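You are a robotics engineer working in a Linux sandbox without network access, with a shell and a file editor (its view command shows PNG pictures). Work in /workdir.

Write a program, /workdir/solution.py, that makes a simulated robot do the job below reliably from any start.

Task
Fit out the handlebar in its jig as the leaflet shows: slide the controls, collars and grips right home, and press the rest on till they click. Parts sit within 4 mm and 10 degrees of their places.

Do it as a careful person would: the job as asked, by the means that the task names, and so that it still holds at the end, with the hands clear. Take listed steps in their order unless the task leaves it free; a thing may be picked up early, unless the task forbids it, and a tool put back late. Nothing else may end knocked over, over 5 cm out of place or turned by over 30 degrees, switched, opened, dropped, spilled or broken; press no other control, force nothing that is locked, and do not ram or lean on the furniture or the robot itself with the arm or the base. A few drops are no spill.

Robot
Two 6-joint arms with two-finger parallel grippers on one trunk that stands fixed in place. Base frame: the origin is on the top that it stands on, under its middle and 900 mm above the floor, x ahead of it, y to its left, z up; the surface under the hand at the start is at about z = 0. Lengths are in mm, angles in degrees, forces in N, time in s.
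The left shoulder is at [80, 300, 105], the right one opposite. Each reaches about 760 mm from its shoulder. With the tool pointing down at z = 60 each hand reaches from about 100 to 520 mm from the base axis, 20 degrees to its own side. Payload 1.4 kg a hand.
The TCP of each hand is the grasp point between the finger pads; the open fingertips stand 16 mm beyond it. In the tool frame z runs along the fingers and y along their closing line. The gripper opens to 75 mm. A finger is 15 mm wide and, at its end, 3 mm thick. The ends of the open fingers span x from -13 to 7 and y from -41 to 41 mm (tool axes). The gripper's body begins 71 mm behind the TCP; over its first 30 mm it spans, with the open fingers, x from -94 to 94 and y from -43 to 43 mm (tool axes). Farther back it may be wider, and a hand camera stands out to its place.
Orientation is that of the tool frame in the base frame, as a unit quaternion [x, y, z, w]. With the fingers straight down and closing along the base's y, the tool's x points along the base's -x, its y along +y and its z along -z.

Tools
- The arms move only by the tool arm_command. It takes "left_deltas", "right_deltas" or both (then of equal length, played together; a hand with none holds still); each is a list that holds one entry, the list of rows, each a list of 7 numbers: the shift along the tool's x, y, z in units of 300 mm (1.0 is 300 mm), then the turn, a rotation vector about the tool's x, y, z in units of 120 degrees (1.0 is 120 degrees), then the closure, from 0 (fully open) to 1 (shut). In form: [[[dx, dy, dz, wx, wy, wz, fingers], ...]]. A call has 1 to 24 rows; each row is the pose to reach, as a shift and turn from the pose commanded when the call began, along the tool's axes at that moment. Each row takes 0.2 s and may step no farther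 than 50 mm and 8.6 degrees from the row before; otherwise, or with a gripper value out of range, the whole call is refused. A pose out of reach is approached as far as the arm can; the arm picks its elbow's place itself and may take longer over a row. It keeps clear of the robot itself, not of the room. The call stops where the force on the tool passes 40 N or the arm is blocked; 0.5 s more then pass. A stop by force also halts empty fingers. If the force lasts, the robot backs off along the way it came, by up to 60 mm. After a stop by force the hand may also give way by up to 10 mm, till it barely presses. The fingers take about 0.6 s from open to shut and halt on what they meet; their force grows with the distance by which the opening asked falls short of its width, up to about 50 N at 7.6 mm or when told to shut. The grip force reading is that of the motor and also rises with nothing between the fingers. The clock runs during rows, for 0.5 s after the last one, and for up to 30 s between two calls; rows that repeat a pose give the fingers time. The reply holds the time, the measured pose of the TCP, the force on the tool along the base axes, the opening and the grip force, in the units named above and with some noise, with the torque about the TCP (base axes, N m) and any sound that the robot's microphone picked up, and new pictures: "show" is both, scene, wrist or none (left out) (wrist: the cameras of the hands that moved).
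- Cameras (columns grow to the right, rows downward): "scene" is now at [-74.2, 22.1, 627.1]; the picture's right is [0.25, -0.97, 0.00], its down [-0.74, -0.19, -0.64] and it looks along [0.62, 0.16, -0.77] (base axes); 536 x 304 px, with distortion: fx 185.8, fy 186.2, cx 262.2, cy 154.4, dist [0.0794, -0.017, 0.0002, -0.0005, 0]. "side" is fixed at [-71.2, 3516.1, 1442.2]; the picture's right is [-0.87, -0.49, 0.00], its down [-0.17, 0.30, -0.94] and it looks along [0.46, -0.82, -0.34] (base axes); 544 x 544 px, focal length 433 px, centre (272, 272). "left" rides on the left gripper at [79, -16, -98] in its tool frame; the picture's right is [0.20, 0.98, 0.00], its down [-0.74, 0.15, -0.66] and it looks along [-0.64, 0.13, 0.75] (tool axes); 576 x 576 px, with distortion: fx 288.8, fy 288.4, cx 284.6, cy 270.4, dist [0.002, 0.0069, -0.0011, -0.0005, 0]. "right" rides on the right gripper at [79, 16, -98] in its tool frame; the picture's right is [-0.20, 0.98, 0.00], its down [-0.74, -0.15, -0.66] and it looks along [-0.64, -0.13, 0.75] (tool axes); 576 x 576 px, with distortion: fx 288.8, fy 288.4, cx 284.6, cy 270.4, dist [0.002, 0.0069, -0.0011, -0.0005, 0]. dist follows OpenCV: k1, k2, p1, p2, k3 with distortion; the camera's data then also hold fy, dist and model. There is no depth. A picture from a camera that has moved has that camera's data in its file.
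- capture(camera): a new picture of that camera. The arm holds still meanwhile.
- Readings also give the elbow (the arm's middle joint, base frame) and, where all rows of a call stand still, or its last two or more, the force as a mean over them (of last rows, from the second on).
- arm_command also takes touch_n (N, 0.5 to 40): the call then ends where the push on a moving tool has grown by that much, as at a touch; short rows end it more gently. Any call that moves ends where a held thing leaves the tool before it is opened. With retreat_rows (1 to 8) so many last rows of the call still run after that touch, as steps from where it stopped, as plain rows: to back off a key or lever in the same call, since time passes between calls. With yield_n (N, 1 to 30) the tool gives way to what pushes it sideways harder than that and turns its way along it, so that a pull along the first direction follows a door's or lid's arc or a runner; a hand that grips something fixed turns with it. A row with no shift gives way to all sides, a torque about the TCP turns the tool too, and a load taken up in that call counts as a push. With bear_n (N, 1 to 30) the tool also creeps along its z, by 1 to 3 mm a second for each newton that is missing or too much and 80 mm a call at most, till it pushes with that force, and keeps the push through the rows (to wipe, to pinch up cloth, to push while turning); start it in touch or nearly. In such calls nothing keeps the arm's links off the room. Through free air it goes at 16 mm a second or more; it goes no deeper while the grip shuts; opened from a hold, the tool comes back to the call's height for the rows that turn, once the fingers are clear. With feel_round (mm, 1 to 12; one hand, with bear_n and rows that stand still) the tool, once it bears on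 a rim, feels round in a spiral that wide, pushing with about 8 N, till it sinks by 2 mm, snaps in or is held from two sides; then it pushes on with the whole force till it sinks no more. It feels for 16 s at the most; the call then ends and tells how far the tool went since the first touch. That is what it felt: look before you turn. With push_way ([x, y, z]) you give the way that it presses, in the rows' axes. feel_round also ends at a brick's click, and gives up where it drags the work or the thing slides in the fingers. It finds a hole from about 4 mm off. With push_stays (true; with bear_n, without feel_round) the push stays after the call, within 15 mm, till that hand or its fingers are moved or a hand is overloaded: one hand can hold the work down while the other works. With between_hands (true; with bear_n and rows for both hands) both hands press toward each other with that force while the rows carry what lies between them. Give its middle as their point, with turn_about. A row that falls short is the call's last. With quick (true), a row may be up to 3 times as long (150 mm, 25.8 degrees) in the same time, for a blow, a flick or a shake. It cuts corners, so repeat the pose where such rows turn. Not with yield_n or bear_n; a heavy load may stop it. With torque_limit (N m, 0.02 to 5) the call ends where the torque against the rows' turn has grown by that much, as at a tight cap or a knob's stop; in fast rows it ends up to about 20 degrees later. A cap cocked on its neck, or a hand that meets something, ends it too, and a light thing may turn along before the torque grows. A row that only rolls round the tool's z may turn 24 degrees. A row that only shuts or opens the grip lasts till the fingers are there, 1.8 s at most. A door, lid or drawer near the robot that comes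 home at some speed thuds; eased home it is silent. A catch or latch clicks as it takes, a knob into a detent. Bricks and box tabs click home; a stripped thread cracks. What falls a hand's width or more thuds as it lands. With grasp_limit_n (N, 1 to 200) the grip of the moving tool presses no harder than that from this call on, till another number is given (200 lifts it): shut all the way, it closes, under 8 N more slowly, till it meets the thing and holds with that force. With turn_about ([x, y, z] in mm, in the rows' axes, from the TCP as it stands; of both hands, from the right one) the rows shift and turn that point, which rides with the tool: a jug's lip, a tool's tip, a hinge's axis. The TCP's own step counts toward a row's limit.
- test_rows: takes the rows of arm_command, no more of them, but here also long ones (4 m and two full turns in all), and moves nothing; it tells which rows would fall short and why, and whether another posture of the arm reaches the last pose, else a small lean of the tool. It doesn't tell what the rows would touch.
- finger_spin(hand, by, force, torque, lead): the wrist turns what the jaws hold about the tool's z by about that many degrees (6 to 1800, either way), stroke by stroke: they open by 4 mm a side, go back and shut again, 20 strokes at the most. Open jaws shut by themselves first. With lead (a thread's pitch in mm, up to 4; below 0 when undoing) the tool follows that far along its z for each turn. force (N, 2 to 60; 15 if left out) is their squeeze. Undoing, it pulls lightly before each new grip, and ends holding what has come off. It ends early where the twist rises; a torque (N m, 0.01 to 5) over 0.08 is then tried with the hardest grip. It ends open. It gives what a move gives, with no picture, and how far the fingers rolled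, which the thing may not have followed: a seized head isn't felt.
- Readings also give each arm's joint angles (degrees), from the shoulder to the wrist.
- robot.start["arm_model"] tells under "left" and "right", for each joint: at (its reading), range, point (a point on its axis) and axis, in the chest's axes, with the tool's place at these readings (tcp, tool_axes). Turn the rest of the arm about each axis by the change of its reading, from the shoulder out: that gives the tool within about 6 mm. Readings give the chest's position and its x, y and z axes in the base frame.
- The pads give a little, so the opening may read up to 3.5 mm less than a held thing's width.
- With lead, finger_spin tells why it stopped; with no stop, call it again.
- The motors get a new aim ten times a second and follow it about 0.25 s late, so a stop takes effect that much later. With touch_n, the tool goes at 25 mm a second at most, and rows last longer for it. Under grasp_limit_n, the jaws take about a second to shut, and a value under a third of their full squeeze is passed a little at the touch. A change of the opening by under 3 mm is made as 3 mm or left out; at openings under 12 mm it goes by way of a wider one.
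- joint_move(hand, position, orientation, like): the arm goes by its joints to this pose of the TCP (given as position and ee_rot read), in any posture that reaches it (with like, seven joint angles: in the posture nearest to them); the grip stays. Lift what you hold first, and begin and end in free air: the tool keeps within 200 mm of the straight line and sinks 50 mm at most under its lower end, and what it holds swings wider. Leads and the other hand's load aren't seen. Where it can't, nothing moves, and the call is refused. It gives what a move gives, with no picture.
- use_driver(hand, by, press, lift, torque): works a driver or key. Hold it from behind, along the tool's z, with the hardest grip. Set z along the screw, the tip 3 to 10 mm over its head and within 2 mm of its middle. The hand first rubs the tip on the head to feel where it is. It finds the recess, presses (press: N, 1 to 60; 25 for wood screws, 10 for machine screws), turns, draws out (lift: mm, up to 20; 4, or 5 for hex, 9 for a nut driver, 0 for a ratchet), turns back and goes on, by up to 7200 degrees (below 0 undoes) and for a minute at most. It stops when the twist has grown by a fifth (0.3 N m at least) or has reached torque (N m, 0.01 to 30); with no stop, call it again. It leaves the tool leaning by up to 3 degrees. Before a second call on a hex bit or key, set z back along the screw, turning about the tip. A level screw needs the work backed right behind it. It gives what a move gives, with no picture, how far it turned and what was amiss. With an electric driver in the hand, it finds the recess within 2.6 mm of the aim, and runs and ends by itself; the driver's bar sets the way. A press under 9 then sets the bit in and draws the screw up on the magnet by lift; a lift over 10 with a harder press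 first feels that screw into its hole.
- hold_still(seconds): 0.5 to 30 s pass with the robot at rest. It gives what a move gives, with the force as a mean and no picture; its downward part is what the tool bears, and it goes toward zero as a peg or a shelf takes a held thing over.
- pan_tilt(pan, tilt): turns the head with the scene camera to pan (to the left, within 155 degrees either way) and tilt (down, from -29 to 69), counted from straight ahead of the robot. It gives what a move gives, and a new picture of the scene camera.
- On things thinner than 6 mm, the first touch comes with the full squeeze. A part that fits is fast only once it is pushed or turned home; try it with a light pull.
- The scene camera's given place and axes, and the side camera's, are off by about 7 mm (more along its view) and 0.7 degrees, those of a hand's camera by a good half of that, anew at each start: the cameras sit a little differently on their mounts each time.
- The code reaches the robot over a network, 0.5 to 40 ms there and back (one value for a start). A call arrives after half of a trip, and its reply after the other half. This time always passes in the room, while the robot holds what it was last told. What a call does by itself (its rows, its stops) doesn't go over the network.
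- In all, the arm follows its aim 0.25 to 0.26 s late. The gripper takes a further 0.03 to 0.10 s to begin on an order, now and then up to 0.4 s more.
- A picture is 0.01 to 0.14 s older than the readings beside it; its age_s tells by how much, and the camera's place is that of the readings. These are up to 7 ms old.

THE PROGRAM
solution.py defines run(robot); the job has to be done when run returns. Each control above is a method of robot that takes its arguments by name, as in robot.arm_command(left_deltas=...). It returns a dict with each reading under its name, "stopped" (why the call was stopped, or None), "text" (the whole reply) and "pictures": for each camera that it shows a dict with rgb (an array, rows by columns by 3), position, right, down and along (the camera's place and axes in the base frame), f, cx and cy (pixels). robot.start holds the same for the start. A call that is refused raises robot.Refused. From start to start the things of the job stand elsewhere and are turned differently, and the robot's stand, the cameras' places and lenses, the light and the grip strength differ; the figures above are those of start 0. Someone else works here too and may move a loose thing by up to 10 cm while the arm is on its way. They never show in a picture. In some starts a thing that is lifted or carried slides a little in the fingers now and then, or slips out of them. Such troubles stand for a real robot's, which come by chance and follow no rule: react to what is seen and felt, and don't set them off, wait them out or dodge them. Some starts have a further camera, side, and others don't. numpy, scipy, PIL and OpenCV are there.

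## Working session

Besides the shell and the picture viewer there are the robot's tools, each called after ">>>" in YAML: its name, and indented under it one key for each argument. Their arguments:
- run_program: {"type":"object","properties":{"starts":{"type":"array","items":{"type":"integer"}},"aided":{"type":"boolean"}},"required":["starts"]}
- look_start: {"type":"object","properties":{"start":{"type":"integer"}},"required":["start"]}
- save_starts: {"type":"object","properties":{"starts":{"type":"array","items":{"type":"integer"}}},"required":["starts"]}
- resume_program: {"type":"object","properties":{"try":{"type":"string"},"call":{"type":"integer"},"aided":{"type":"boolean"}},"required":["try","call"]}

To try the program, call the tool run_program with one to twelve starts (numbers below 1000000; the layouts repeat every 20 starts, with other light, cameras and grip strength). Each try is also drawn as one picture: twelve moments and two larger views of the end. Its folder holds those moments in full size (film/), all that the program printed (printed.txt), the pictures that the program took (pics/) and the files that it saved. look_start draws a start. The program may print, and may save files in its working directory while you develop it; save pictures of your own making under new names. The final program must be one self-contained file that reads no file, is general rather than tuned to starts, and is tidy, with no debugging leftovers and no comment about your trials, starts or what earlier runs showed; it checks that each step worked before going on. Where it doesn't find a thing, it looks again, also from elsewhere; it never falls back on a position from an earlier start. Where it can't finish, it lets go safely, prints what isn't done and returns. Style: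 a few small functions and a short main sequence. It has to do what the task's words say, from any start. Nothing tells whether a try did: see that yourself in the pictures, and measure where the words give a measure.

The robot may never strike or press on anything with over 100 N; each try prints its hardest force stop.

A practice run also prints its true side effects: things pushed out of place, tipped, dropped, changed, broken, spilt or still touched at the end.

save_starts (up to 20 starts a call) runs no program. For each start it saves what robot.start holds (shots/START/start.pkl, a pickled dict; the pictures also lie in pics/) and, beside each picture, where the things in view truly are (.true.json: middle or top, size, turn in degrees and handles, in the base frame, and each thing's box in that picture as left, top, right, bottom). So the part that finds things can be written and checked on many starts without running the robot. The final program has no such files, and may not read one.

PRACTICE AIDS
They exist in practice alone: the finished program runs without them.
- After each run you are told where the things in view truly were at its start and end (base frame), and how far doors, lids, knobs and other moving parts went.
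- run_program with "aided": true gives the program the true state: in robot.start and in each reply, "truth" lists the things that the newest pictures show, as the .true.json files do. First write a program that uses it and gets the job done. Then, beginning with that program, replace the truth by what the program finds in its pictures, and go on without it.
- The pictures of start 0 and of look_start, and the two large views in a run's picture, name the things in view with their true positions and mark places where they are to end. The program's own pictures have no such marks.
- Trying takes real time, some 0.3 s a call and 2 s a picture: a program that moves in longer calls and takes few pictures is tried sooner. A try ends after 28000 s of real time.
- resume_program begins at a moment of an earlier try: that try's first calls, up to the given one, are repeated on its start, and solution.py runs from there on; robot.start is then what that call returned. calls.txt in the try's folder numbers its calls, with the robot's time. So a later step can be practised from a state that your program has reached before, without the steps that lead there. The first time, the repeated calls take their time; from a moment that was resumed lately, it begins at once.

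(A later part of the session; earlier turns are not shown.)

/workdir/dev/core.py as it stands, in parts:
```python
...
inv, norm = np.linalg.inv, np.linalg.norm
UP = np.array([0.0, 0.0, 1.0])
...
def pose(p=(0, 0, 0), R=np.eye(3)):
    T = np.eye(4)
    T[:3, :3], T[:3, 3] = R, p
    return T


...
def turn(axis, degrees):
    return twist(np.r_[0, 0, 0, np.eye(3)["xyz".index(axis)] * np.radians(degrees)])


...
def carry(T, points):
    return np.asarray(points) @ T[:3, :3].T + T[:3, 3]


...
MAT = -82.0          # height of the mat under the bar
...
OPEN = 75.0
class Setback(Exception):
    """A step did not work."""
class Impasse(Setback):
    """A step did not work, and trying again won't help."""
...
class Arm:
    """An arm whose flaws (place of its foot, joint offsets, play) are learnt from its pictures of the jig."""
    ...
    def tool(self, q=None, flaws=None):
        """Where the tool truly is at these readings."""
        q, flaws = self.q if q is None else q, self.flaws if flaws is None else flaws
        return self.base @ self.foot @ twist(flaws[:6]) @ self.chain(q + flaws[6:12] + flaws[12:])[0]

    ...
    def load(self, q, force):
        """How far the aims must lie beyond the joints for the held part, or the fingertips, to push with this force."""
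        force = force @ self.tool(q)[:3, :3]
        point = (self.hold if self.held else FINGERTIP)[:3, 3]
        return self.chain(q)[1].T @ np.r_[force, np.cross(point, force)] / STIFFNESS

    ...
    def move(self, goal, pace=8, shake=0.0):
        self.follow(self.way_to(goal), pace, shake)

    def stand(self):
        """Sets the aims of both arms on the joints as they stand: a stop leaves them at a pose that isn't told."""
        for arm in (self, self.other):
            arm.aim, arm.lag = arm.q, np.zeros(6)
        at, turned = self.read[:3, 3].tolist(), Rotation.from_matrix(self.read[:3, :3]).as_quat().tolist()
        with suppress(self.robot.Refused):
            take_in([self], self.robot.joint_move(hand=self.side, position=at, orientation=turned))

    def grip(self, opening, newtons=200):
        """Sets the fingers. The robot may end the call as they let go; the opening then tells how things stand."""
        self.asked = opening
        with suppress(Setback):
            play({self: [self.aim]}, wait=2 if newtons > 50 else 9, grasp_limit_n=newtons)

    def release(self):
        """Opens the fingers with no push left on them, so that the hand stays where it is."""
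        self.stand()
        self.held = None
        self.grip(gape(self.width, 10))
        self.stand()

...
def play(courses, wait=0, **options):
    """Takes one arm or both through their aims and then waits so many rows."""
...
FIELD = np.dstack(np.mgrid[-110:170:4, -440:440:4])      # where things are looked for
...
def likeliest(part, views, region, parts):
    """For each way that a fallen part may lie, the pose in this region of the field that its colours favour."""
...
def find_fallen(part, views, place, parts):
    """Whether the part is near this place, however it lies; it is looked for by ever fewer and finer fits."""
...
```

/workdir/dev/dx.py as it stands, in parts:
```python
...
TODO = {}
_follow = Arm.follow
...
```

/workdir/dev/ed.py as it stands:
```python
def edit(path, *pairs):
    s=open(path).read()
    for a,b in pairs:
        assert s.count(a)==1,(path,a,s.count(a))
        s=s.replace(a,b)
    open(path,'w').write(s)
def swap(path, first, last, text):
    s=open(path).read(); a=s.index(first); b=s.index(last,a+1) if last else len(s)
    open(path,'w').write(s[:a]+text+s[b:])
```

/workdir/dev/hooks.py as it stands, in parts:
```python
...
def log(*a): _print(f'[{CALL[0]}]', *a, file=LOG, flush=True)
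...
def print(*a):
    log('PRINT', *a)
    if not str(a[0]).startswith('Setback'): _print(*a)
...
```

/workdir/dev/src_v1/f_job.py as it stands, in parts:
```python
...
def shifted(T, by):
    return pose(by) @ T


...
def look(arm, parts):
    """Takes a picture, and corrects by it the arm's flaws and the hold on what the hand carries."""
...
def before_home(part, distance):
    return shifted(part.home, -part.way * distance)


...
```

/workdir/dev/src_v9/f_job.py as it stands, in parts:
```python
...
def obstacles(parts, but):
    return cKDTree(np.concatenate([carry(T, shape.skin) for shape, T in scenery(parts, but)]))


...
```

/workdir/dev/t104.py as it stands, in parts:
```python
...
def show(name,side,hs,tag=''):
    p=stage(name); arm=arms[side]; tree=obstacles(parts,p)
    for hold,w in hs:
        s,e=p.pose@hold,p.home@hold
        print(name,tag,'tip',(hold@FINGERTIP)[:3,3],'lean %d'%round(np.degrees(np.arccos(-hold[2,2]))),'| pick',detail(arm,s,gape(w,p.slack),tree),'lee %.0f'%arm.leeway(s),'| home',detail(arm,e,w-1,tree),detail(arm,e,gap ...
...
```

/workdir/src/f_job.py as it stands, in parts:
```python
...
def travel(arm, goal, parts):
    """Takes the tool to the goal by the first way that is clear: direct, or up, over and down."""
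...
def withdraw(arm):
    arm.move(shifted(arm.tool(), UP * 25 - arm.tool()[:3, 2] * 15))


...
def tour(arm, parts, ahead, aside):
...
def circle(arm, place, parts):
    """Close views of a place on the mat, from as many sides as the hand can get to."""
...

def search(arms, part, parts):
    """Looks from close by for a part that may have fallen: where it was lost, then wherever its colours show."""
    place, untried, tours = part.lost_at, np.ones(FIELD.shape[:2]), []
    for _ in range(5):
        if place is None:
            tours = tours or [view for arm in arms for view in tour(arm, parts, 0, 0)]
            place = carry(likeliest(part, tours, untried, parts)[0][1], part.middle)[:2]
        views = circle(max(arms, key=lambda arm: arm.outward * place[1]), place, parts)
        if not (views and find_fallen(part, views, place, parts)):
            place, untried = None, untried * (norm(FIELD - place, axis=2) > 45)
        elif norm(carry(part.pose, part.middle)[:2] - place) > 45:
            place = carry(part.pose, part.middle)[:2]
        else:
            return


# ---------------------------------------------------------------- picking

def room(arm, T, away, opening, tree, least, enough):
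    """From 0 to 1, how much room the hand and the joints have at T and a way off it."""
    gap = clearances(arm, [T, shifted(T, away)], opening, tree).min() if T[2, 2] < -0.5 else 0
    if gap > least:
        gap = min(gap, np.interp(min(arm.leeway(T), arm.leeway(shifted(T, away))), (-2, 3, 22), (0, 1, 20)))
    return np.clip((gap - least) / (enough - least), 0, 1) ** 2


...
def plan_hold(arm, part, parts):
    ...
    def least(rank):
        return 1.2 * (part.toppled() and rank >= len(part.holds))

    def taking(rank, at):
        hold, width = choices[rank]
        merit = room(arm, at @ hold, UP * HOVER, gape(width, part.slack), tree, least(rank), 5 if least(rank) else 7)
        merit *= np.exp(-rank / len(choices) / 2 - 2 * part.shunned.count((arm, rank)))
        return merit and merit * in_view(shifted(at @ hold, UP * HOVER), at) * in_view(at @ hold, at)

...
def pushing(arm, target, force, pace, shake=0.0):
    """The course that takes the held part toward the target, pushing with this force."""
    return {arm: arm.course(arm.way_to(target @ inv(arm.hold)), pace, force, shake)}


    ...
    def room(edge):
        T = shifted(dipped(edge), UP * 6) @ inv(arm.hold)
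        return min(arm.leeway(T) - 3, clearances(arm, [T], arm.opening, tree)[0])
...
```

>>> run_program:
  starts: [153,154,155,156]
  aided: true

```text
start 153: the program ran to its end; ended at 632 s after 236 calls; force stops 0; side effects: none; picture: runs/041_start153/film.png
truly, at the start (base frame, mm): brass bell middle [374.0, 212.0, 42.0], turned -90.0 degrees; hand brake lever middle [309.0, 340.0, 33.0], turned -90.0 degrees; light switch middle [381.0, 102.0, 35.0], turned -90.0 degrees; thumb throttle middle [310.0, -200.0, 33.0], turned -90.0 degrees; grip collar middle [240.0, 308.0, 28.0], turned 162.0 degrees; ribbed grip middle [382.0, 358.0, 28.0], turned 180.0 degrees; ribbed grip middle [382.0, -254.0, 28.0], turned -180.0 degrees; bar end cap middle [240.0, 356.0, 28.0], turned 174.0 degrees; speed display middle [378.0, 158.0, 19.0], turned -90.0 degrees; display cover middle [308.0, -276.0, 21.0], turned -90.0 degrees; power key middle [360.0, -174.0, 20.0], turned -90.0 degrees; front lamp middle [379.0, 267.0, 32.0], turned -90.0 degrees; turn signal middle [336.0, -142.0, 24.0], turned -90.0 degrees; turn signal middle [388.0, -142.0, 24.0], turned -90.0 degrees; crimp press sliding table middle [540.0, -360.0, 38.0], slid to 120.0 (shut 0.0, open 120.0); wheel hub middle [320.0, -470.0, 19.0], turned 0.0 degrees
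truly, at the end (base frame, mm): brass bell middle [259.0, 261.0, 32.0], turned -102.0 degrees; hand brake lever middle [309.0, 340.0, 33.0], turned -90.0 degrees; light switch middle [382.0, 102.0, 35.0], turned -90.0 degrees; thumb throttle middle [310.0, -200.0, 33.0], turned -90.0 degrees; grip collar middle [240.0, 308.0, 28.0], turned 170.0 degrees; ribbed grip middle [382.0, 358.0, 28.0], turned 180.0 degrees; ribbed grip middle [382.0, -254.0, 28.0], turned -180.0 degrees; bar end cap middle [240.0, 356.0, 28.0], turned 166.0 degrees; bar end cap middle [240.0, -252.0, 28.0], turned 161.0 degrees; speed display middle [378.0, 158.0, 19.0], turned -90.0 degrees; display cover middle [308.0, -276.0, 21.0], turned -90.0 degrees; power key middle [360.0, -174.0, 20.0], turned -90.0 degrees; turn signal middle [336.0, -142.0, 24.0], turned -90.0 degrees; turn signal middle [388.0, -142.0, 24.0], turned -90.0 degrees; wheel hub bearing middle [320.0, -470.0, 41.0], slid to 0.0 (shut 0.0, open 7.0); wheel hub middle [320.0, -470.0, 19.0], turned 0.0 degrees
truly, parts that move: crimp press sliding table slides from 0 (shut) to 120 (open) mm: 120 at the start, 120 to 120 on the way, 120 at the end; wheel hub bearing slides from 0 (shut) to 7 (open) mm: 0 at the start, 0 to 0 on the way, 0 at the end; service bench left top drawer slides from 0 (shut) to 368 (open) mm: 0 at the start, 0 to 0 on the way, 0 at the end; load tester load button slides from 0 (shut) to 3 (open) mm: -0 at the start, -0 to -0 on the way, -0 at the end
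FAILED bell the bell could not be found
OK right collar

start 154: the program ran to its end; ended at 296 s after 120 calls; force stops 0; side effects: none; picture: runs/041_start154/film.png
truly, at the start (base frame, mm): brass bell middle [374.0, 212.0, 42.0], turned -90.0 degrees; hand brake lever middle [309.0, 340.0, 33.0], turned -90.0 degrees; light switch middle [381.0, 102.0, 35.0], turned -90.0 degrees; thumb throttle middle [310.0, -200.0, 33.0], turned -90.0 degrees; grip collar middle [240.0, 308.0, 28.0], turned 162.0 degrees; ribbed grip middle [382.0, 358.0, 28.0], turned 180.0 degrees; ribbed grip middle [382.0, -254.0, 28.0], turned -180.0 degrees; bar end cap middle [240.0, 356.0, 28.0], turned 174.0 degrees; speed display middle [378.0, 158.0, 19.0], turned -90.0 degrees; display cover middle [308.0, -276.0, 21.0], turned -90.0 degrees; power key middle [360.0, -174.0, 20.0], turned -90.0 degrees; front lamp middle [379.0, 267.0, 32.0], turned -90.0 degrees; turn signal middle [336.0, -142.0, 24.0], turned -90.0 degrees; turn signal middle [388.0, -142.0, 24.0], turned -90.0 degrees; crimp press sliding table middle [540.0, -360.0, 38.0], slid to 120.0 (shut 0.0, open 120.0); wheel hub middle [320.0, -470.0, 19.0], turned 0.0 degrees
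truly, at the end (base frame, mm): brass bell middle [246.0, 135.0, 98.0], turned -90.0 degrees; hand brake lever middle [309.0, 340.0, 33.0], turned -90.0 degrees; light switch middle [381.0, 102.0, 35.0], turned -90.0 degrees; thumb throttle middle [310.0, -200.0, 33.0], turned -90.0 degrees; ribbed grip middle [382.0, 358.0, 28.0], turned 180.0 degrees; grip collar middle [250.0, -4.0, 93.0], turned -45.0 degrees; ribbed grip middle [382.0, -254.0, 28.0], turned -180.0 degrees; bar end cap middle [240.0, -252.0, 28.0], turned 174.0 degrees; speed display middle [378.0, 158.0, 19.0], turned -90.0 degrees; display cover middle [308.0, -276.0, 21.0], turned -90.0 degrees; power key middle [360.0, -174.0, 20.0], turned -90.0 degrees; front lamp middle [378.0, 267.0, 32.0], turned -90.0 degrees; turn signal middle [336.0, -142.0, 24.0], turned -90.0 degrees; turn signal middle [388.0, -142.0, 24.0], turned -90.0 degrees; wheel hub bearing middle [320.0, -470.0, 41.0], slid to 0.0 (shut 0.0, open 7.0); wheel hub middle [320.0, -470.0, 19.0], turned 0.0 degrees
truly, parts that move: crimp press sliding table slides from 0 (shut) to 120 (open) mm: 120 at the start, 120 to 120 on the way, 120 at the end; pack charger mode dial turns from 0 (shut) to 120 (open) degrees: 0 at the start, 0 to 0 on the way, 0 at the end; load tester load button slides from 0 (shut) to 3 (open) mm: -0 at the start, -0 to -0 on the way, -0 at the end; wheel hub bearing slides from 0 (shut) to 7 (open) mm: 0 at the start, 0 to 0 on the way, 0 at the end; service bench left top drawer slides from 0 (shut) to 368 (open) mm: 0 at the start, 0 to 0 on the way, 0 at the end
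OK bell
OK right collar

start 155: the program ran to its end; ended at 275 s after 110 calls; force stops 0; side effects: none; picture: runs/041_start155/film.png
truly, at the start (base frame, mm): brass bell middle [374.0, 212.0, 42.0], turned -90.0 degrees; hand brake lever middle [309.0, 340.0, 33.0], turned -90.0 degrees; light switch middle [381.0, 102.0, 35.0], turned -90.0 degrees; thumb throttle middle [310.0, -200.0, 33.0], turned -90.0 degrees; grip collar middle [240.0, 308.0, 28.0], turned 162.0 degrees; ribbed grip middle [382.0, 358.0, 28.0], turned 180.0 degrees; ribbed grip middle [382.0, -254.0, 28.0], turned -180.0 degrees; bar end cap middle [240.0, 356.0, 28.0], turned 174.0 degrees; speed display middle [378.0, 158.0, 19.0], turned -90.0 degrees; display cover middle [308.0, -276.0, 21.0], turned -90.0 degrees; power key middle [360.0, -174.0, 20.0], turned -90.0 degrees; front lamp middle [379.0, 267.0, 32.0], turned -90.0 degrees; turn signal middle [336.0, -142.0, 24.0], turned -90.0 degrees; turn signal middle [388.0, -142.0, 24.0], turned -90.0 degrees; crimp press sliding table middle [540.0, -360.0, 38.0], slid to 120.0 (shut 0.0, open 120.0); wheel hub middle [320.0, -470.0, 19.0], turned 0.0 degrees
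truly, at the end (base frame, mm): brass bell middle [246.0, 135.0, 98.0], turned -90.0 degrees; hand brake lever middle [309.0, 340.0, 33.0], turned -90.0 degrees; light switch middle [381.0, 102.0, 35.0], turned -90.0 degrees; thumb throttle middle [310.0, -200.0, 33.0], turned -90.0 degrees; ribbed grip middle [382.0, 358.0, 28.0], turned 180.0 degrees; grip collar middle [250.0, -6.0, 93.0], turned 0.0 degrees; ribbed grip middle [382.0, -254.0, 28.0], turned -180.0 degrees; bar end cap middle [240.0, -252.0, 28.0], turned 174.0 degrees; speed display middle [378.0, 158.0, 19.0], turned -90.0 degrees; display cover middle [308.0, -276.0, 21.0], turned -90.0 degrees; power key middle [360.0, -174.0, 20.0], turned -90.0 degrees; turn signal middle [336.0, -142.0, 24.0], turned -90.0 degrees; turn signal middle [388.0, -142.0, 24.0], turned -90.0 degrees; wheel hub bearing middle [320.0, -470.0, 41.0], slid to 0.0 (shut 0.0, open 7.0); wheel hub middle [320.0, -470.0, 19.0], turned 0.0 degrees; wheel hub bearing middle [260.0, -560.0, 41.0], slid to 0.0 (shut 0.0, open 7.0)
truly, parts that move: crimp press sliding table slides from 0 (shut) to 120 (open) mm: 120 at the start, 120 to 120 on the way, 120 at the end; wheel hub bearing slides from 0 (shut) to 7 (open) mm: 0 at the start, 0 to 0 on the way, 0 at the end; service bench left top drawer slides from 0 (shut) to 368 (open) mm: 0 at the start, 0 to 0 on the way, 0 at the end
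OK bell
OK right collar

start 156: the program ran to its end; ended at 327 s after 103 calls; force stops 0; side effects: none; picture: runs/041_start156/film.png
truly, at the start (base frame, mm): brass bell middle [374.0, 212.0, 42.0], turned -90.0 degrees; hand brake lever middle [309.0, 340.0, 33.0], turned -90.0 degrees; light switch middle [381.0, 102.0, 35.0], turned -90.0 degrees; thumb throttle middle [310.0, -200.0, 33.0], turned -90.0 degrees; grip collar middle [240.0, 308.0, 28.0], turned 162.0 degrees; ribbed grip middle [382.0, 358.0, 28.0], turned 180.0 degrees; grip collar middle [240.0, -204.0, 28.0], turned -5.0 degrees; ribbed grip middle [382.0, -254.0, 28.0], turned -180.0 degrees; bar end cap middle [240.0, 356.0, 28.0], turned 174.0 degrees; bar end cap middle [240.0, -252.0, 28.0], turned 174.0 degrees; speed display middle [378.0, 158.0, 19.0], turned -90.0 degrees; display cover middle [308.0, -276.0, 21.0], turned -90.0 degrees; power key middle [360.0, -174.0, 20.0], turned -90.0 degrees; front lamp middle [379.0, 267.0, 32.0], turned -90.0 degrees; turn signal middle [336.0, -142.0, 24.0], turned -90.0 degrees; turn signal middle [388.0, -142.0, 24.0], turned -90.0 degrees
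truly, at the end (base frame, mm): brass bell middle [404.0, 236.0, 31.0], turned -91.0 degrees; hand brake lever middle [309.0, 340.0, 33.0], turned -90.0 degrees; light switch middle [372.0, 51.0, 21.0], turned -10.0 degrees; thumb throttle middle [310.0, -200.0, 33.0], turned -90.0 degrees; grip collar middle [240.0, 308.0, 28.0], turned 180.0 degrees; ribbed grip middle [382.0, 358.0, 28.0], turned 180.0 degrees; grip collar middle [240.0, -204.0, 28.0], turned 0.0 degrees; ribbed grip middle [382.0, -254.0, 29.0], turned -180.0 degrees; bar end cap middle [240.0, 356.0, 28.0], turned 178.0 degrees; bar end cap middle [240.0, -252.0, 28.0], turned 10.0 degrees; speed display middle [378.0, 158.0, 19.0], turned -90.0 degrees; display cover middle [308.0, -276.0, 21.0], turned -90.0 degrees; power key middle [360.0, -174.0, 20.0], turned -90.0 degrees; front lamp middle [378.0, 267.0, 32.0], turned -90.0 degrees; turn signal middle [336.0, -142.0, 24.0], turned -90.0 degrees; turn signal middle [388.0, -142.0, 24.0], turned -90.0 degrees
truly, parts that move: wheel hub bearing slides from 0 (shut) to 7 (open) mm: 0 at the start, 0 to 0 on the way, 0 at the end; pack charger mode dial turns from 0 (shut) to 120 (open) degrees: 0 at the start, 0 to 0 on the way, 0 at the end
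FAILED light switch there is no room to take the light switch
FAILED bell there is no room to take the bell
```

```bash
cd /workdir; for s in 153 154 155 156; do echo == $s; grep -E "DROP|FALLEN|FPLAN|SKIP|PRINT|END|Error|PLAN|lay_down" runs/041_start$s/log.txt | cut -c1-220; done
```

```text
== 153
[24] PLAN bell left t 47.1 lean 15 yaw [-89, -90] 37.2 merit 0.20 
[33] DROP bell from [379.1 211.8 121.8]
[36] PRINT Setback: dropped on purpose.
[52] FALLEN bell NOT cpu 57 views 5 place [377.4 212.5] tipped False est [373.3 212.5  16.5] tilt 0 yaw 0 | true [([259.0, 261.0, 32.0], [38.0, 46.0, 61.0], -102.0, 81)]
[82] FALLEN bell NOT cpu 42 views 4 place [164. 354.] tipped False est [159.9 354.   16.5] tilt 0 yaw 0 | true [([259.0, 261.0, 32.0], [38.0, 46.0, 61.0], -102.0, 81)]
[95] FALLEN bell NOT cpu 46 views 5 place [192. 318.] tipped False est [187.9 318.   16.5] tilt 0 yaw 0 | true [([259.0, 261.0, 32.0], [38.0, 46.0, 61.0], -102.0, 81)]
[104] FALLEN bell NOT cpu 47 views 4 place [ 160. -162.] tipped False est [ 155.9 -162.    16.5] tilt 0 yaw 0 | true [([259.0, 261.0, 32.0], [38.0, 46.0, 61.0], -102.0, 81)]
[113] FALLEN bell NOT cpu 50 views 4 place [ 160. -114.] tipped False est [ 155.9 -114.    16.5] tilt 0 yaw 0 | true [([259.0, 261.0, 32.0], [38.0, 46.0, 61.0], -102.0, 81)]
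[113] SKIP bell the bell could not be found
[120] PLAN right collar right t 418.0 lean 20 yaw [92, 90] 31.4 merit 0.45 
[153] PRINT Setback: the right collar is not home.
[156] PLAN right collar right t 487.6 lean 30 yaw [91, 90] 31.4 merit 0.25 
[172] PRINT Setback: the right collar is not home.
[175] PLAN right collar right t 517.5 lean 30 yaw [91, 90] 31.4 merit 0.25 
[195] PRINT Setback: the right collar is not home.
[198] PLAN right collar right t 561.1 lean 30 yaw [91, 90] 31.4 merit 0.25 
[216] PRINT Setback: the right collar is not home.
[219] PLAN right collar right t 596.7 lean 30 yaw [92, 90] 31.4 merit 0.25 
[236] END cpu 333.885408564 time 631.7
== 154
[24] PLAN bell left t 47.4 lean 15 yaw [-84, -90] 37.2 merit 0.61 
[36] DROP bell from [378.2 213.1 116. ]
[39] PRINT Setback: dropped on purpose.
[55] FALLEN bell found cpu 56 views 5 place [376.3 212. ] tipped True est [378.6 201.   43.1] tilt 17 yaw 1 | true [([378.0, 205.0, 45.0], [38.0, 46.0, 61.0], -91.0, 17)]
[55] PLAN bell left t 139.7 lean 50 yaw [-60, -60] 37.09598125513992 merit 0.90 
[55] FPLAN bell left cpu 15 merit 0.9013 rank 236 of 1 home tipped True
[86] PLAN right collar right t 226.7 lean 20 yaw [92, 90] 31.4 merit 0.48 
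[120] END cpu 122.725233547 time 296.3
== 155
[24] PLAN bell left t 46.8 lean 15 yaw [-89, -90] 37.2 merit 0.14 
[35] DROP bell from [376.7 211.1 105. ]
[38] PRINT Setback: dropped on purpose.
[54] FALLEN bell found cpu 57 views 5 place [375.1 210.7] tipped False est [374.2 210.6  42.8] tilt 1 yaw 0 | true [([374.0, 212.0, 42.0], [38.0, 46.0, 61.0], -89.0, 0)]
[54] PLAN bell left t 136.5 lean 45 yaw [-60, -60] 37.095981255139904 merit 0.85 
[54] FPLAN bell left cpu 22 merit 0.8537 rank 249 of 1 home tipped False
[80] PLAN right collar right t 216.3 lean 20 yaw [92, 90] 31.4 merit 0.46 
[110] END cpu 123.792532121 time 275.0
== 156
[24] PLAN light switch right t 46.3 lean 25 yaw [90, 90] 39.8 merit 0.01 
[36] DROP light switch from [377.8  81.7 187.1]
[39] PRINT Setback: dropped on purpose.
[51] FALLEN light switch found cpu 49 views 3 place [376.1  83.5] tipped True est [366.9  54.8  23.9] tilt 94 yaw -20 | true [([372.0, 51.0, 21.0], [18.0, 41.0, 45.0], -9.0, 90)]
[51] FPLAN light switch right cpu 53 merit 0.0000 rank 0 of 3 home tipped True
[51] SKIP light switch there is no room to take the light switch
[58] PLAN bell left t 178.4 lean 15 yaw [-90, -90] 37.2 merit 0.16 
[69] DROP bell from [357.6 236.9 142.6]
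[72] PRINT Setback: dropped on purpose.
[88] FALLEN bell found cpu 46 views 5 place [356.2 235.9] tipped True est [403.7 235.5  28.4] tilt 101 yaw 178 | true [([404.0, 236.0, 31.0], [38.0, 46.0, 61.0], -91.0, 102)]
[95] FALLEN bell found cpu 41 views 3 place [407.5 235.8] tipped True est [402.1 240.6  23.9] tilt 103 yaw -91 | true [([404.0, 236.0, 31.0], [38.0, 46.0, 61.0], -91.0, 102)]
[95] FPLAN bell left cpu 16 merit 0.0000 rank 0 of 1 home tipped True
[95] SKIP bell there is no room to take the bell
[103] END cpu 255.53623048400001 time 326.6
```

```bash
cd /workdir && export OMP_NUM_THREADS=1 OPENBLAS_NUM_THREADS=1; python - <<'EOF'
import pickle
r=pickle.load(open('/workdir/runs/041_start153/rec.pkl','rb'))['rec']
print([(i+1,list(x[2]['pictures'])[0][0]) for i,x in enumerate(r[:84]) if x[2].get('pictures')])
EOF
python dev/rp.py /tmp/o.png 0.6 4 041_start153:43 :45 :47 :49 :65 :67 :69 :71
```

```text
[(3, 'r'), (5, 'r'), (7, 'r'), (9, 'r'), (11, 'r'), (15, 'l'), (17, 'l'), (19, 'l'), (21, 'l'), (23, 'l'), (26, 'l'), (29, 'l'), (32, 'l'), (38, 'l'), (43, 'l'), (45, 'l'), (47, 'l'), (49, 'l'), (51, 'l'), (54, 'r'), (56, 'r'), (58, 'r'), (60, 'r'), (63, 'l'), (65, 'l'), (67, 'l'), (69, 'l'), (72, 'l'), (75, 'l'), (77, 'l'), (79, 'l'), (82, 'l'), (84, 'l')]Traceback (most recent call last):
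  File "/workdir/dev/rp.py", line 35, in <module>
    im=overlay(R.picture(call),items,float(a[1]),box); cv2.putText(im,f'{name[-2:]}:{call}',(3,14),0,0.5,(0,255,255),1); ims.append(im)
               ~~~~~~~~~^^^^^^
  File "/workdir/dev/rp.py", line 16, in picture
    def picture(s,call,side=None): return Picture(s.shot(call,side))
                                                  ~~~~~~^^^^^^^^^^^
  File "/workdir/dev/rp.py", line 15, in shot
    side=side or s.side[call]; return dict(s.rec[call-1][2]['pictures'][side],rgb=cv2.imread(s.files[call,side])[...,::-1].copy())
                 ~~~~~~^^^^^^
KeyError: 71
```

```bash
cd /workdir && export OMP_NUM_THREADS=1 OPENBLAS_NUM_THREADS=1; python dev/rp.py /tmp/o.png 0.6 4 041_start153:43 :45 :47 :49 :63 :65 :67 :69
```

```text
(no output)
```

View /tmp/o.png

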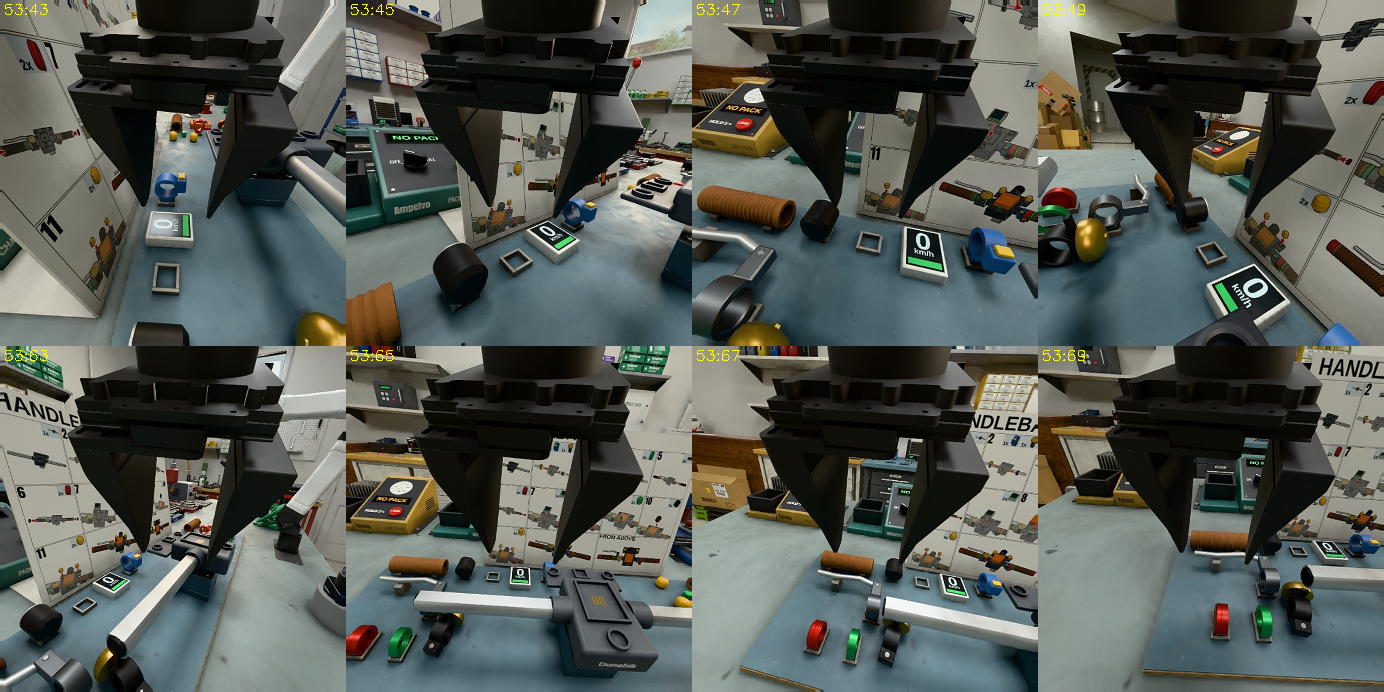

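```bash
cd /workdir && python - <<'EOF'
exec(open('/workdir/dev/ed.py').read())
swap('/workdir/src/f_job.py','def search(arms, part, parts):','# ---------------------------------------------------------------- picking','''def search(arms, part, parts):
    """Looks from close by for a part that may have fallen: where it was lost, then wherever its colours show."""
    place, seen = part.lost_at, []
    likely = 1 / (1 + (norm(FIELD - (0 if place is None else place), axis=2) / 200) ** 4)
    for attempt in range(5):
        if place is None:
            seen += [view for arm in arms if attempt < 2 for view in tour(arm, parts, 0, 0)]
            place = carry(likeliest(part, seen, likely, parts)[0][1], part.middle)[:2]
        views = circle(max(arms, key=lambda arm: arm.outward * place[1]), place, parts)
        seen += views
        if not (views and find_fallen(part, views, place, parts)):
            place, likely = None, likely * (norm(FIELD - place, axis=2) > 45)
        elif norm(carry(part.pose, part.middle)[:2] - place) > 55:
            place = carry(part.pose, part.middle)[:2]
        else:
            return


''')
EOF
grep -n "def swap" -A8 dev/ed.py; sed -n '/^def search/,/^def room/p' src/f_job.py
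```

```text
7:def swap(path, first, last, text):
8-    s=open(path).read(); a=s.index(first); b=s.index(last,a+1) if last else len(s)
9-    open(path,'w').write(s[:a]+text+s[b:])
def search(arms, part, parts):
    """Looks from close by for a part that may have fallen: where it was lost, then wherever its colours show."""
    place, seen = part.lost_at, []
    likely = 1 / (1 + (norm(FIELD - (0 if place is None else place), axis=2) / 200) ** 4)
    for attempt in range(5):
        if place is None:
            seen += [view for arm in arms if attempt < 2 for view in tour(arm, parts, 0, 0)]
            place = carry(likeliest(part, seen, likely, parts)[0][1], part.middle)[:2]
        views = circle(max(arms, key=lambda arm: arm.outward * place[1]), place, parts)
        seen += views
        if not (views and find_fallen(part, views, place, parts)):
            place, likely = None, likely * (norm(FIELD - place, axis=2) > 45)
        elif norm(carry(part.pose, part.middle)[:2] - place) > 55:
            place = carry(part.pose, part.middle)[:2]
        else:
            return


# ---------------------------------------------------------------- picking

def room(arm, T, away, opening, tree, least, enough):
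```

```bash
cd /workdir && python - <<'EOF'
exec(open('/workdir/dev/ed.py').read())
edit('/workdir/src/f_job.py',('''    place, seen = part.lost_at, []
''','''    place, tours, seen = part.lost_at, [], []
'''),('''    for attempt in range(5):
        if place is None:
            seen += [view for arm in arms if attempt < 2 for view in tour(arm, parts, 0, 0)]
            place = carry(likeliest(part, seen, likely, parts)[0][1], part.middle)[:2]
''','''    for _ in range(5):
        if place is None:
            tours = tours or [view for arm in arms for view in tour(arm, parts, 0, 0)]
            place = carry(likeliest(part, tours + seen, likely, parts)[0][1], part.middle)[:2]
'''),('''np.exp(-rank / len(choices) / 2 - 2 * part.shunned''','''np.exp(-rank / len(choices) / 2 - 2 * least(rank) - 2 * part.shunned'''))
EOF
cat dev/dx.py > dev/dz.py && cat >> dev/dz.py <<'EOF'
def follow(arm, path, pace, shake=0.0):
    part = arm.held
    if not (part and part.name in TODO): return _follow(arm, path, pace, shake)
    rng = np.random.default_rng(int(TODO.pop(part.name) * 1000)); _follow(arm, path, pace, shake); tree = obstacles(arm.parts, part)
    for _ in range(300):
        tilt = rng.choice([-32, 28]); T = turn('z', rng.uniform(-60, 90) * arm.outward) @ turn('x', tilt * arm.outward) @ pose(R=part.home[:3, :3])
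        T = shifted(T, (rng.uniform(50, 85), rng.uniform(90, 170) * arm.outward, MAT + 6 - carry(T, part.shape.skin)[:, 2].min()))
        if room(arm, T @ inv(arm.hold), UP * 30, OPEN, tree, 2, 5) > 0.9: break
    travel(arm, shifted(T, UP * 25) @ inv(arm.hold), arm.parts); arm.move(T @ inv(arm.hold))
    log('DROP', part.name, 'from', (arm.tool() @ arm.hold)[:3, 3] + [250, 70, 94], 'up', T[:3, 2])
    arm.grip(OPEN); arm.stand(); arm.move(shifted(arm.tool(), UP * 30)); arm.grip(0); arm.hold = inv(arm.tool()) @ T
    raise Setback('dropped on purpose')
Arm.follow = follow
_engage = engage
class Done(Exception): pass
def slide(arm, part, parts):
    play(pushing(arm, part.before_home(part.entry - 60), 2 * part.way, 8), wait=2); look(arm, parts)
    arm.release(); withdraw(arm); raise Impasse('GOT IT ON')
def chosen(rng): return ['bell', 'right collar']
EOF
./mk.sh dz; awk 'length>120' src/*.py
```

```text
(no output)
```

>>> run_program:
  starts: [157,158,159,160]
  aided: true

```text
start 157: the simulator could not run this start; take another

start 158: the simulator could not run this start; take another

start 159: the simulator could not run this start; take another

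start 160: the program ran to its end; ended at 806 s after 276 calls; force stops 1, the hardest at 40 N; side effects: none; picture: runs/042_start160/film.png
truly, at the start (base frame, mm): brass bell middle [374.0, 212.0, 42.0], turned -90.0 degrees; hand brake lever middle [309.0, 340.0, 33.0], turned -90.0 degrees; light switch middle [381.0, 102.0, 35.0], turned -90.0 degrees; thumb throttle middle [310.0, -200.0, 33.0], turned -90.0 degrees; grip collar middle [240.0, 308.0, 28.0], turned 162.0 degrees; ribbed grip middle [382.0, 358.0, 28.0], turned 180.0 degrees; grip collar middle [240.0, -204.0, 28.0], turned -5.0 degrees; ribbed grip middle [382.0, -254.0, 28.0], turned -180.0 degrees; bar end cap middle [240.0, 356.0, 28.0], turned 174.0 degrees; bar end cap middle [240.0, -252.0, 28.0], turned 174.0 degrees; speed display middle [378.0, 158.0, 19.0], turned -90.0 degrees; display cover middle [308.0, -276.0, 21.0], turned -90.0 degrees; power key middle [360.0, -174.0, 20.0], turned -90.0 degrees; front lamp middle [379.0, 267.0, 32.0], turned -90.0 degrees; turn signal middle [336.0, -142.0, 24.0], turned -90.0 degrees; turn signal middle [388.0, -142.0, 24.0], turned -90.0 degrees
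truly, at the end (base frame, mm): brass bell middle [248.0, 227.0, 98.0], turned -91.0 degrees; hand brake lever middle [309.0, 340.0, 33.0], turned -90.0 degrees; light switch middle [381.0, 102.0, 35.0], turned -90.0 degrees; thumb throttle middle [310.0, -200.0, 33.0], turned -90.0 degrees; grip collar middle [240.0, 308.0, 28.0], turned 170.0 degrees; ribbed grip middle [382.0, 358.0, 28.0], turned 180.0 degrees; grip collar middle [324.0, -102.0, 17.0], turned -174.0 degrees; ribbed grip middle [382.0, -254.0, 28.0], turned -180.0 degrees; bar end cap middle [240.0, 356.0, 28.0], turned 174.0 degrees; bar end cap middle [240.0, -252.0, 28.0], turned 174.0 degrees; speed display middle [379.0, 156.0, 19.0], turned -88.0 degrees; display cover middle [308.0, -276.0, 21.0], turned -90.0 degrees; power key middle [360.0, -174.0, 20.0], turned -90.0 degrees; front lamp middle [379.0, 267.0, 32.0], turned -90.0 degrees; turn signal middle [336.0, -142.0, 24.0], turned -90.0 degrees; turn signal middle [388.0, -142.0, 24.0], turned -90.0 degrees
truly, parts that move: wheel hub bearing slides from 0 (shut) to 7 (open) mm: 0 at the start, 0 to 0 on the way, 0 at the end
FAILED bell GOT IT ON
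FAILED right collar there is no room to take the right collar
```

```bash
cd /workdir; ls -d runs/042*; for s in 157 158 159 160; do echo == $s; grep -E "DROP|FALLEN|FPLAN|SKIP|PRINT|END|Error|PLAN|lay_down|stopped" runs/042_start$s/log.txt 2>/dev/null | cut -c1-220; done
```

```text
runs/042_start157
runs/042_start158
runs/042_start159
runs/042_start160
== 157
[24] PLAN bell left t 48.0 lean 15 yaw [-86, -90] 37.2 merit 0.70 
[35] DROP bell from [337.7 224.8  44.2] up [ 0.1 -0.4  0.9]
[39] PRINT Setback: dropped on purpose.
[55] FALLEN bell found cpu 59 views 5 place [333.7 223.8] tipped True est [333.6 202.1  30.1] tilt 80 yaw 7 | true [([333.0, 201.0, 27.0], [38.0, 46.0, 61.0], -27.0, 80)]
[55] FPLAN bell left cpu 69 merit 0.0000 rank 0 of 1 home tipped True
[55] SKIP bell there is no room to take the bell
[62] PLAN right collar right t 179.5 lean 20 yaw [90, 90] 31.4 merit 0.45 
[77] DROP right collar from [316.2 -98.6  29.8] up [0.3 0.3 0.9]
[81] PRINT Setback: dropped on purpose.
[95] FALLEN right collar found cpu 52 views 4 place [319.  -98.8] tipped True est [325.9 -87.7  18.1] tilt 89 yaw -164 | true [([326.0, -88.0, 17.0], [32.0, 32.0, 10.0], -134.0, 0)]
[95] FPLAN right collar right cpu 1007 merit 0.0000 rank 0 of 3 home tipped True
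[95] SKIP right collar there is no room to take the right collar
== 158
[24] PLAN bell left t 47.8 lean 15 yaw [-89, -90] 37.2 merit 0.70 
[34] DROP bell from [303.4 216.2  43.5] up [ 0.2 -0.4  0.9]
[38] PRINT Setback: dropped on purpose.
[54] FALLEN bell found cpu 53 views 5 place [303.8 213.2] tipped True est [319.5 193.6  31.7] tilt 78 yaw 30 | true [([314.0, 191.0, 27.0], [38.0, 46.0, 61.0], -59.0, 77)]
[54] PLAN bell left t 140.4 lean 90 yaw [-60, 75] 36.73365916658192 merit 0.00 RELAY [ 65.2 126.9] -> [ 82.1 133.1] tip [0. 2.]
[54] FPLAN bell left cpu 34 merit 0.0000 rank 83 of 1 goal [332.1 203.1  27.1] tilt 78 tipped True
[61] TEXT arm_c stopped in row 6 (left hand): the held thing left the tool; the commanded pose is now the measured one F [0.2, 1.1, -1.6] [0.4, -0.1, -0.1]
[62] SETBACK in pick the hand was stopped
[62] PRINT Setback: the hand was stopped.
[78] FALLEN bell found cpu 53 views 5 place [318.8 193.2] tipped True est [316.6 191.9  31. ] tilt 81 yaw 24 | true [([312.0, 190.0, 27.0], [38.0, 46.0, 61.0], -10.0, 80)]
[78] FPLAN bell left cpu 66 merit 0.0000 rank 0 of 1 home tipped True
[78] SKIP bell there is no room to take the bell
[85] PLAN right collar right t 261.1 lean 20 yaw [90, 90] 31.4 merit 0.48 
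[96] DROP right collar from [317.9 -53.8  37.9] up [0.5 0.1 0.9]
[100] PRINT Setback: dropped on purpose.
[114] FALLEN right collar found cpu 56 views 4 place [317.3 -56. ] tipped True est [332.6 -53.4  17.7] tilt 89 yaw -164 | true [([333.0, -54.0, 17.0], [32.0, 32.0, 10.0], -168.0, 0)]
[114] FPLAN right collar right cpu 1025 merit 0.0000 rank 0 of 3 home tipped True
[114] SKIP right collar there is no room to take the right collar
== 159
[24] PLAN bell left t 48.0 lean 15 yaw [-85, -90] 37.2 merit 0.48 
[33] DROP bell from [337.1 235.9  43.2] up [-0.  -0.5  0.9]
[37] PRINT Setback: dropped on purpose.
[53] FALLEN bell found cpu 59 views 5 place [334.4 232.7] tipped True est [325.5 211.3  30.3] tilt 81 yaw -4 | true [([327.0, 211.0, 27.0], [38.0, 46.0, 61.0], -38.0, 80)]
[53] FPLAN bell left cpu 67 merit 0.0000 rank 0 of 1 home tipped True
[53] SKIP bell there is no room to take the bell
[60] PLAN right collar right t 178.6 lean 20 yaw [90, 90] 31.4 merit 0.47 
[71] DROP right collar from [300.5 -56.   33.8] up [0.5 0.  0.9]
[75] PRINT Setback: dropped on purpose.
[89] FALLEN right collar found cpu 47 views 4 place [302.3 -56.6] tipped True est [315.9 -55.9  18.5] tilt 89 yaw 80 | true [([316.0, -56.0, 17.0], [32.0, 32.0, 10.0], -179.0, 0)]
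[89] FPLAN right collar right cpu 1055 merit 0.0000 rank 0 of 3 home tipped True
[89] SKIP right collar there is no room to take the right collar
== 160
[24] PLAN bell left t 47.3 lean 15 yaw [-89, -90] 37.2 merit 0.68 
[34] DROP bell from [333.5 224.1  43.9] up [ 0.2 -0.4  0.9]
[38] PRINT Setback: dropped on purpose.
[54] FALLEN bell found cpu 58 views 5 place [332.  221.8] tipped True est [336.7 202.5  31.7] tilt 78 yaw 14 | true [([334.0, 200.0, 27.0], [38.0, 46.0, 61.0], -71.0, 78)]
[54] PLAN bell left t 140.2 lean 85 yaw [-76, 59] 36.73365916658193 merit 0.00 RELAY [ 86.8 135.8] -> [65.2 99.3] tip [0. 2.]
[54] FPLAN bell left cpu 32 merit 0.0001 rank 82 of 1 goal [315.2 169.3  27.2] tilt 78 tipped True
[62] >> lay_down
[79] PLAN bell left t 223.4 lean 45 yaw [-121, 90] 36.09987953555859 merit 0.01 RELAY [65.2 99.3] -> [ 71.1 140. ] tip [0.  1.4]
[79] FPLAN bell left cpu 7 merit 0.0098 rank 65 of 1 goal [321.1 210.   38. ] tilt 0 tipped True
[88] TEXT arm_c stopped in row 4 (left hand): the force on the tool passed its limit at 40 N (the readings are from after the stop); the commanded F [-0.3, 0.7, 1.5] [0.5, -0.7, -0.7]
[89] SETBACK in pick the hand was stopped
[89] PRINT Setback: the hand was stopped.
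[103] FALLEN bell found cpu 59 views 4 place [326.1 179.5] tipped True est [320.3 171.4  30.6] tilt 81 yaw 148 | true [([322.0, 170.0, 27.0], [38.0, 46.0, 61.0], 114.0, 80)]
[103] PLAN bell left t 282.6 lean 55 yaw [54, -75] 36.55307577538349 merit 0.01 RELAY [65.6 98.2] -> [ 85.8 175.7] tip [0.8 1.4]
[103] FPLAN bell left cpu 7 merit 0.0095 rank 180 of 1 goal [335.8 245.7  38. ] tilt 0 tipped True
[111] PRINT Setback: the fingers missed the bell.
[124] FALLEN bell found cpu 60 views 4 place [318.9 174.2] tipped True est [319.  161.   31.1] tilt 81 yaw 148 | true [([320.0, 160.0, 27.0], [38.0, 46.0, 61.0], 114.0, 80)]
[124] PLAN bell left t 355.8 lean 55 yaw [53, -75] 37.09598125513992 merit 0.01 RELAY [64.3 87.8] -> [ 85.8 175.7] tip [-0.4 -0.7]
[124] FPLAN bell left cpu 7 merit 0.0110 rank 109 of 1 goal [335.8 245.7  38. ] tilt 0 tipped True
[130] TEXT arm_c stopped in row 6 (left hand): the held thing left the tool; the commanded pose is now the measured one F [0.7, -0.9, -1.4] [-0.1, -0.3, -0.2]
[131] SETBACK in pick the hand was stopped
[131] PRINT Setback: the hand was stopped.
[145] FALLEN bell found cpu 56 views 4 place [320.  165.9] tipped True est [312.3 158.9  31.8] tilt 81 yaw 127 | true [([315.0, 155.0, 27.0], [38.0, 46.0, 61.0], 93.0, 80)]
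[145] PLAN bell left t 428.4 lean 85 yaw [37, 82] 36.73365916658193 merit 0.00 RELAY [58.4 85.2] -> [ 67.6 132.8] tip [0. 2.]
[145] FPLAN bell left cpu 77 merit 0.0000 rank 214 of 1 goal [317.6 202.8  28.3] tilt 81 tipped True
[156] >> lay_down
[173] PLAN bell left t 516.5 lean 40 yaw [-98, 90] 37.20000000000001 merit 0.01 RELAY [ 67.6 132.8] -> [ 71.1 175. ] tip [-0.  -2.6]
[173] FPLAN bell left cpu 15 merit 0.0115 rank 27 of 1 goal [321.1 245.   38. ] tilt 0 tipped True
[184] >> lay_down
[202] PLAN bell left t 599.9 lean 15 yaw [-90, -90] 37.2 merit 0.55 
[202] FPLAN bell left cpu 35 merit 0.5547 rank 0 of 1 home tipped False
[231] SKIP bell GOT IT ON
[238] PLAN right collar right t 701.0 lean 20 yaw [91, 90] 31.4 merit 0.48 
[250] DROP right collar from [310.6 -99.7  32.2] up [0.5 0.1 0.9]
[254] PRINT Setback: dropped on purpose.
[268] FALLEN right collar found cpu 61 views 4 place [311.5 -99.5] tipped True est [ 325.8 -101.1   18.2] tilt 90 yaw 144 | true [([324.0, -102.0, 17.0], [32.0, 32.0, 10.0], -174.0, 0)]
[268] FPLAN right collar right cpu 1158 merit 0.0000 rank 0 of 3 home tipped True
[268] SKIP right collar there is no room to take the right collar
[276] END cpu 1705.268222906 time 806.4
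```

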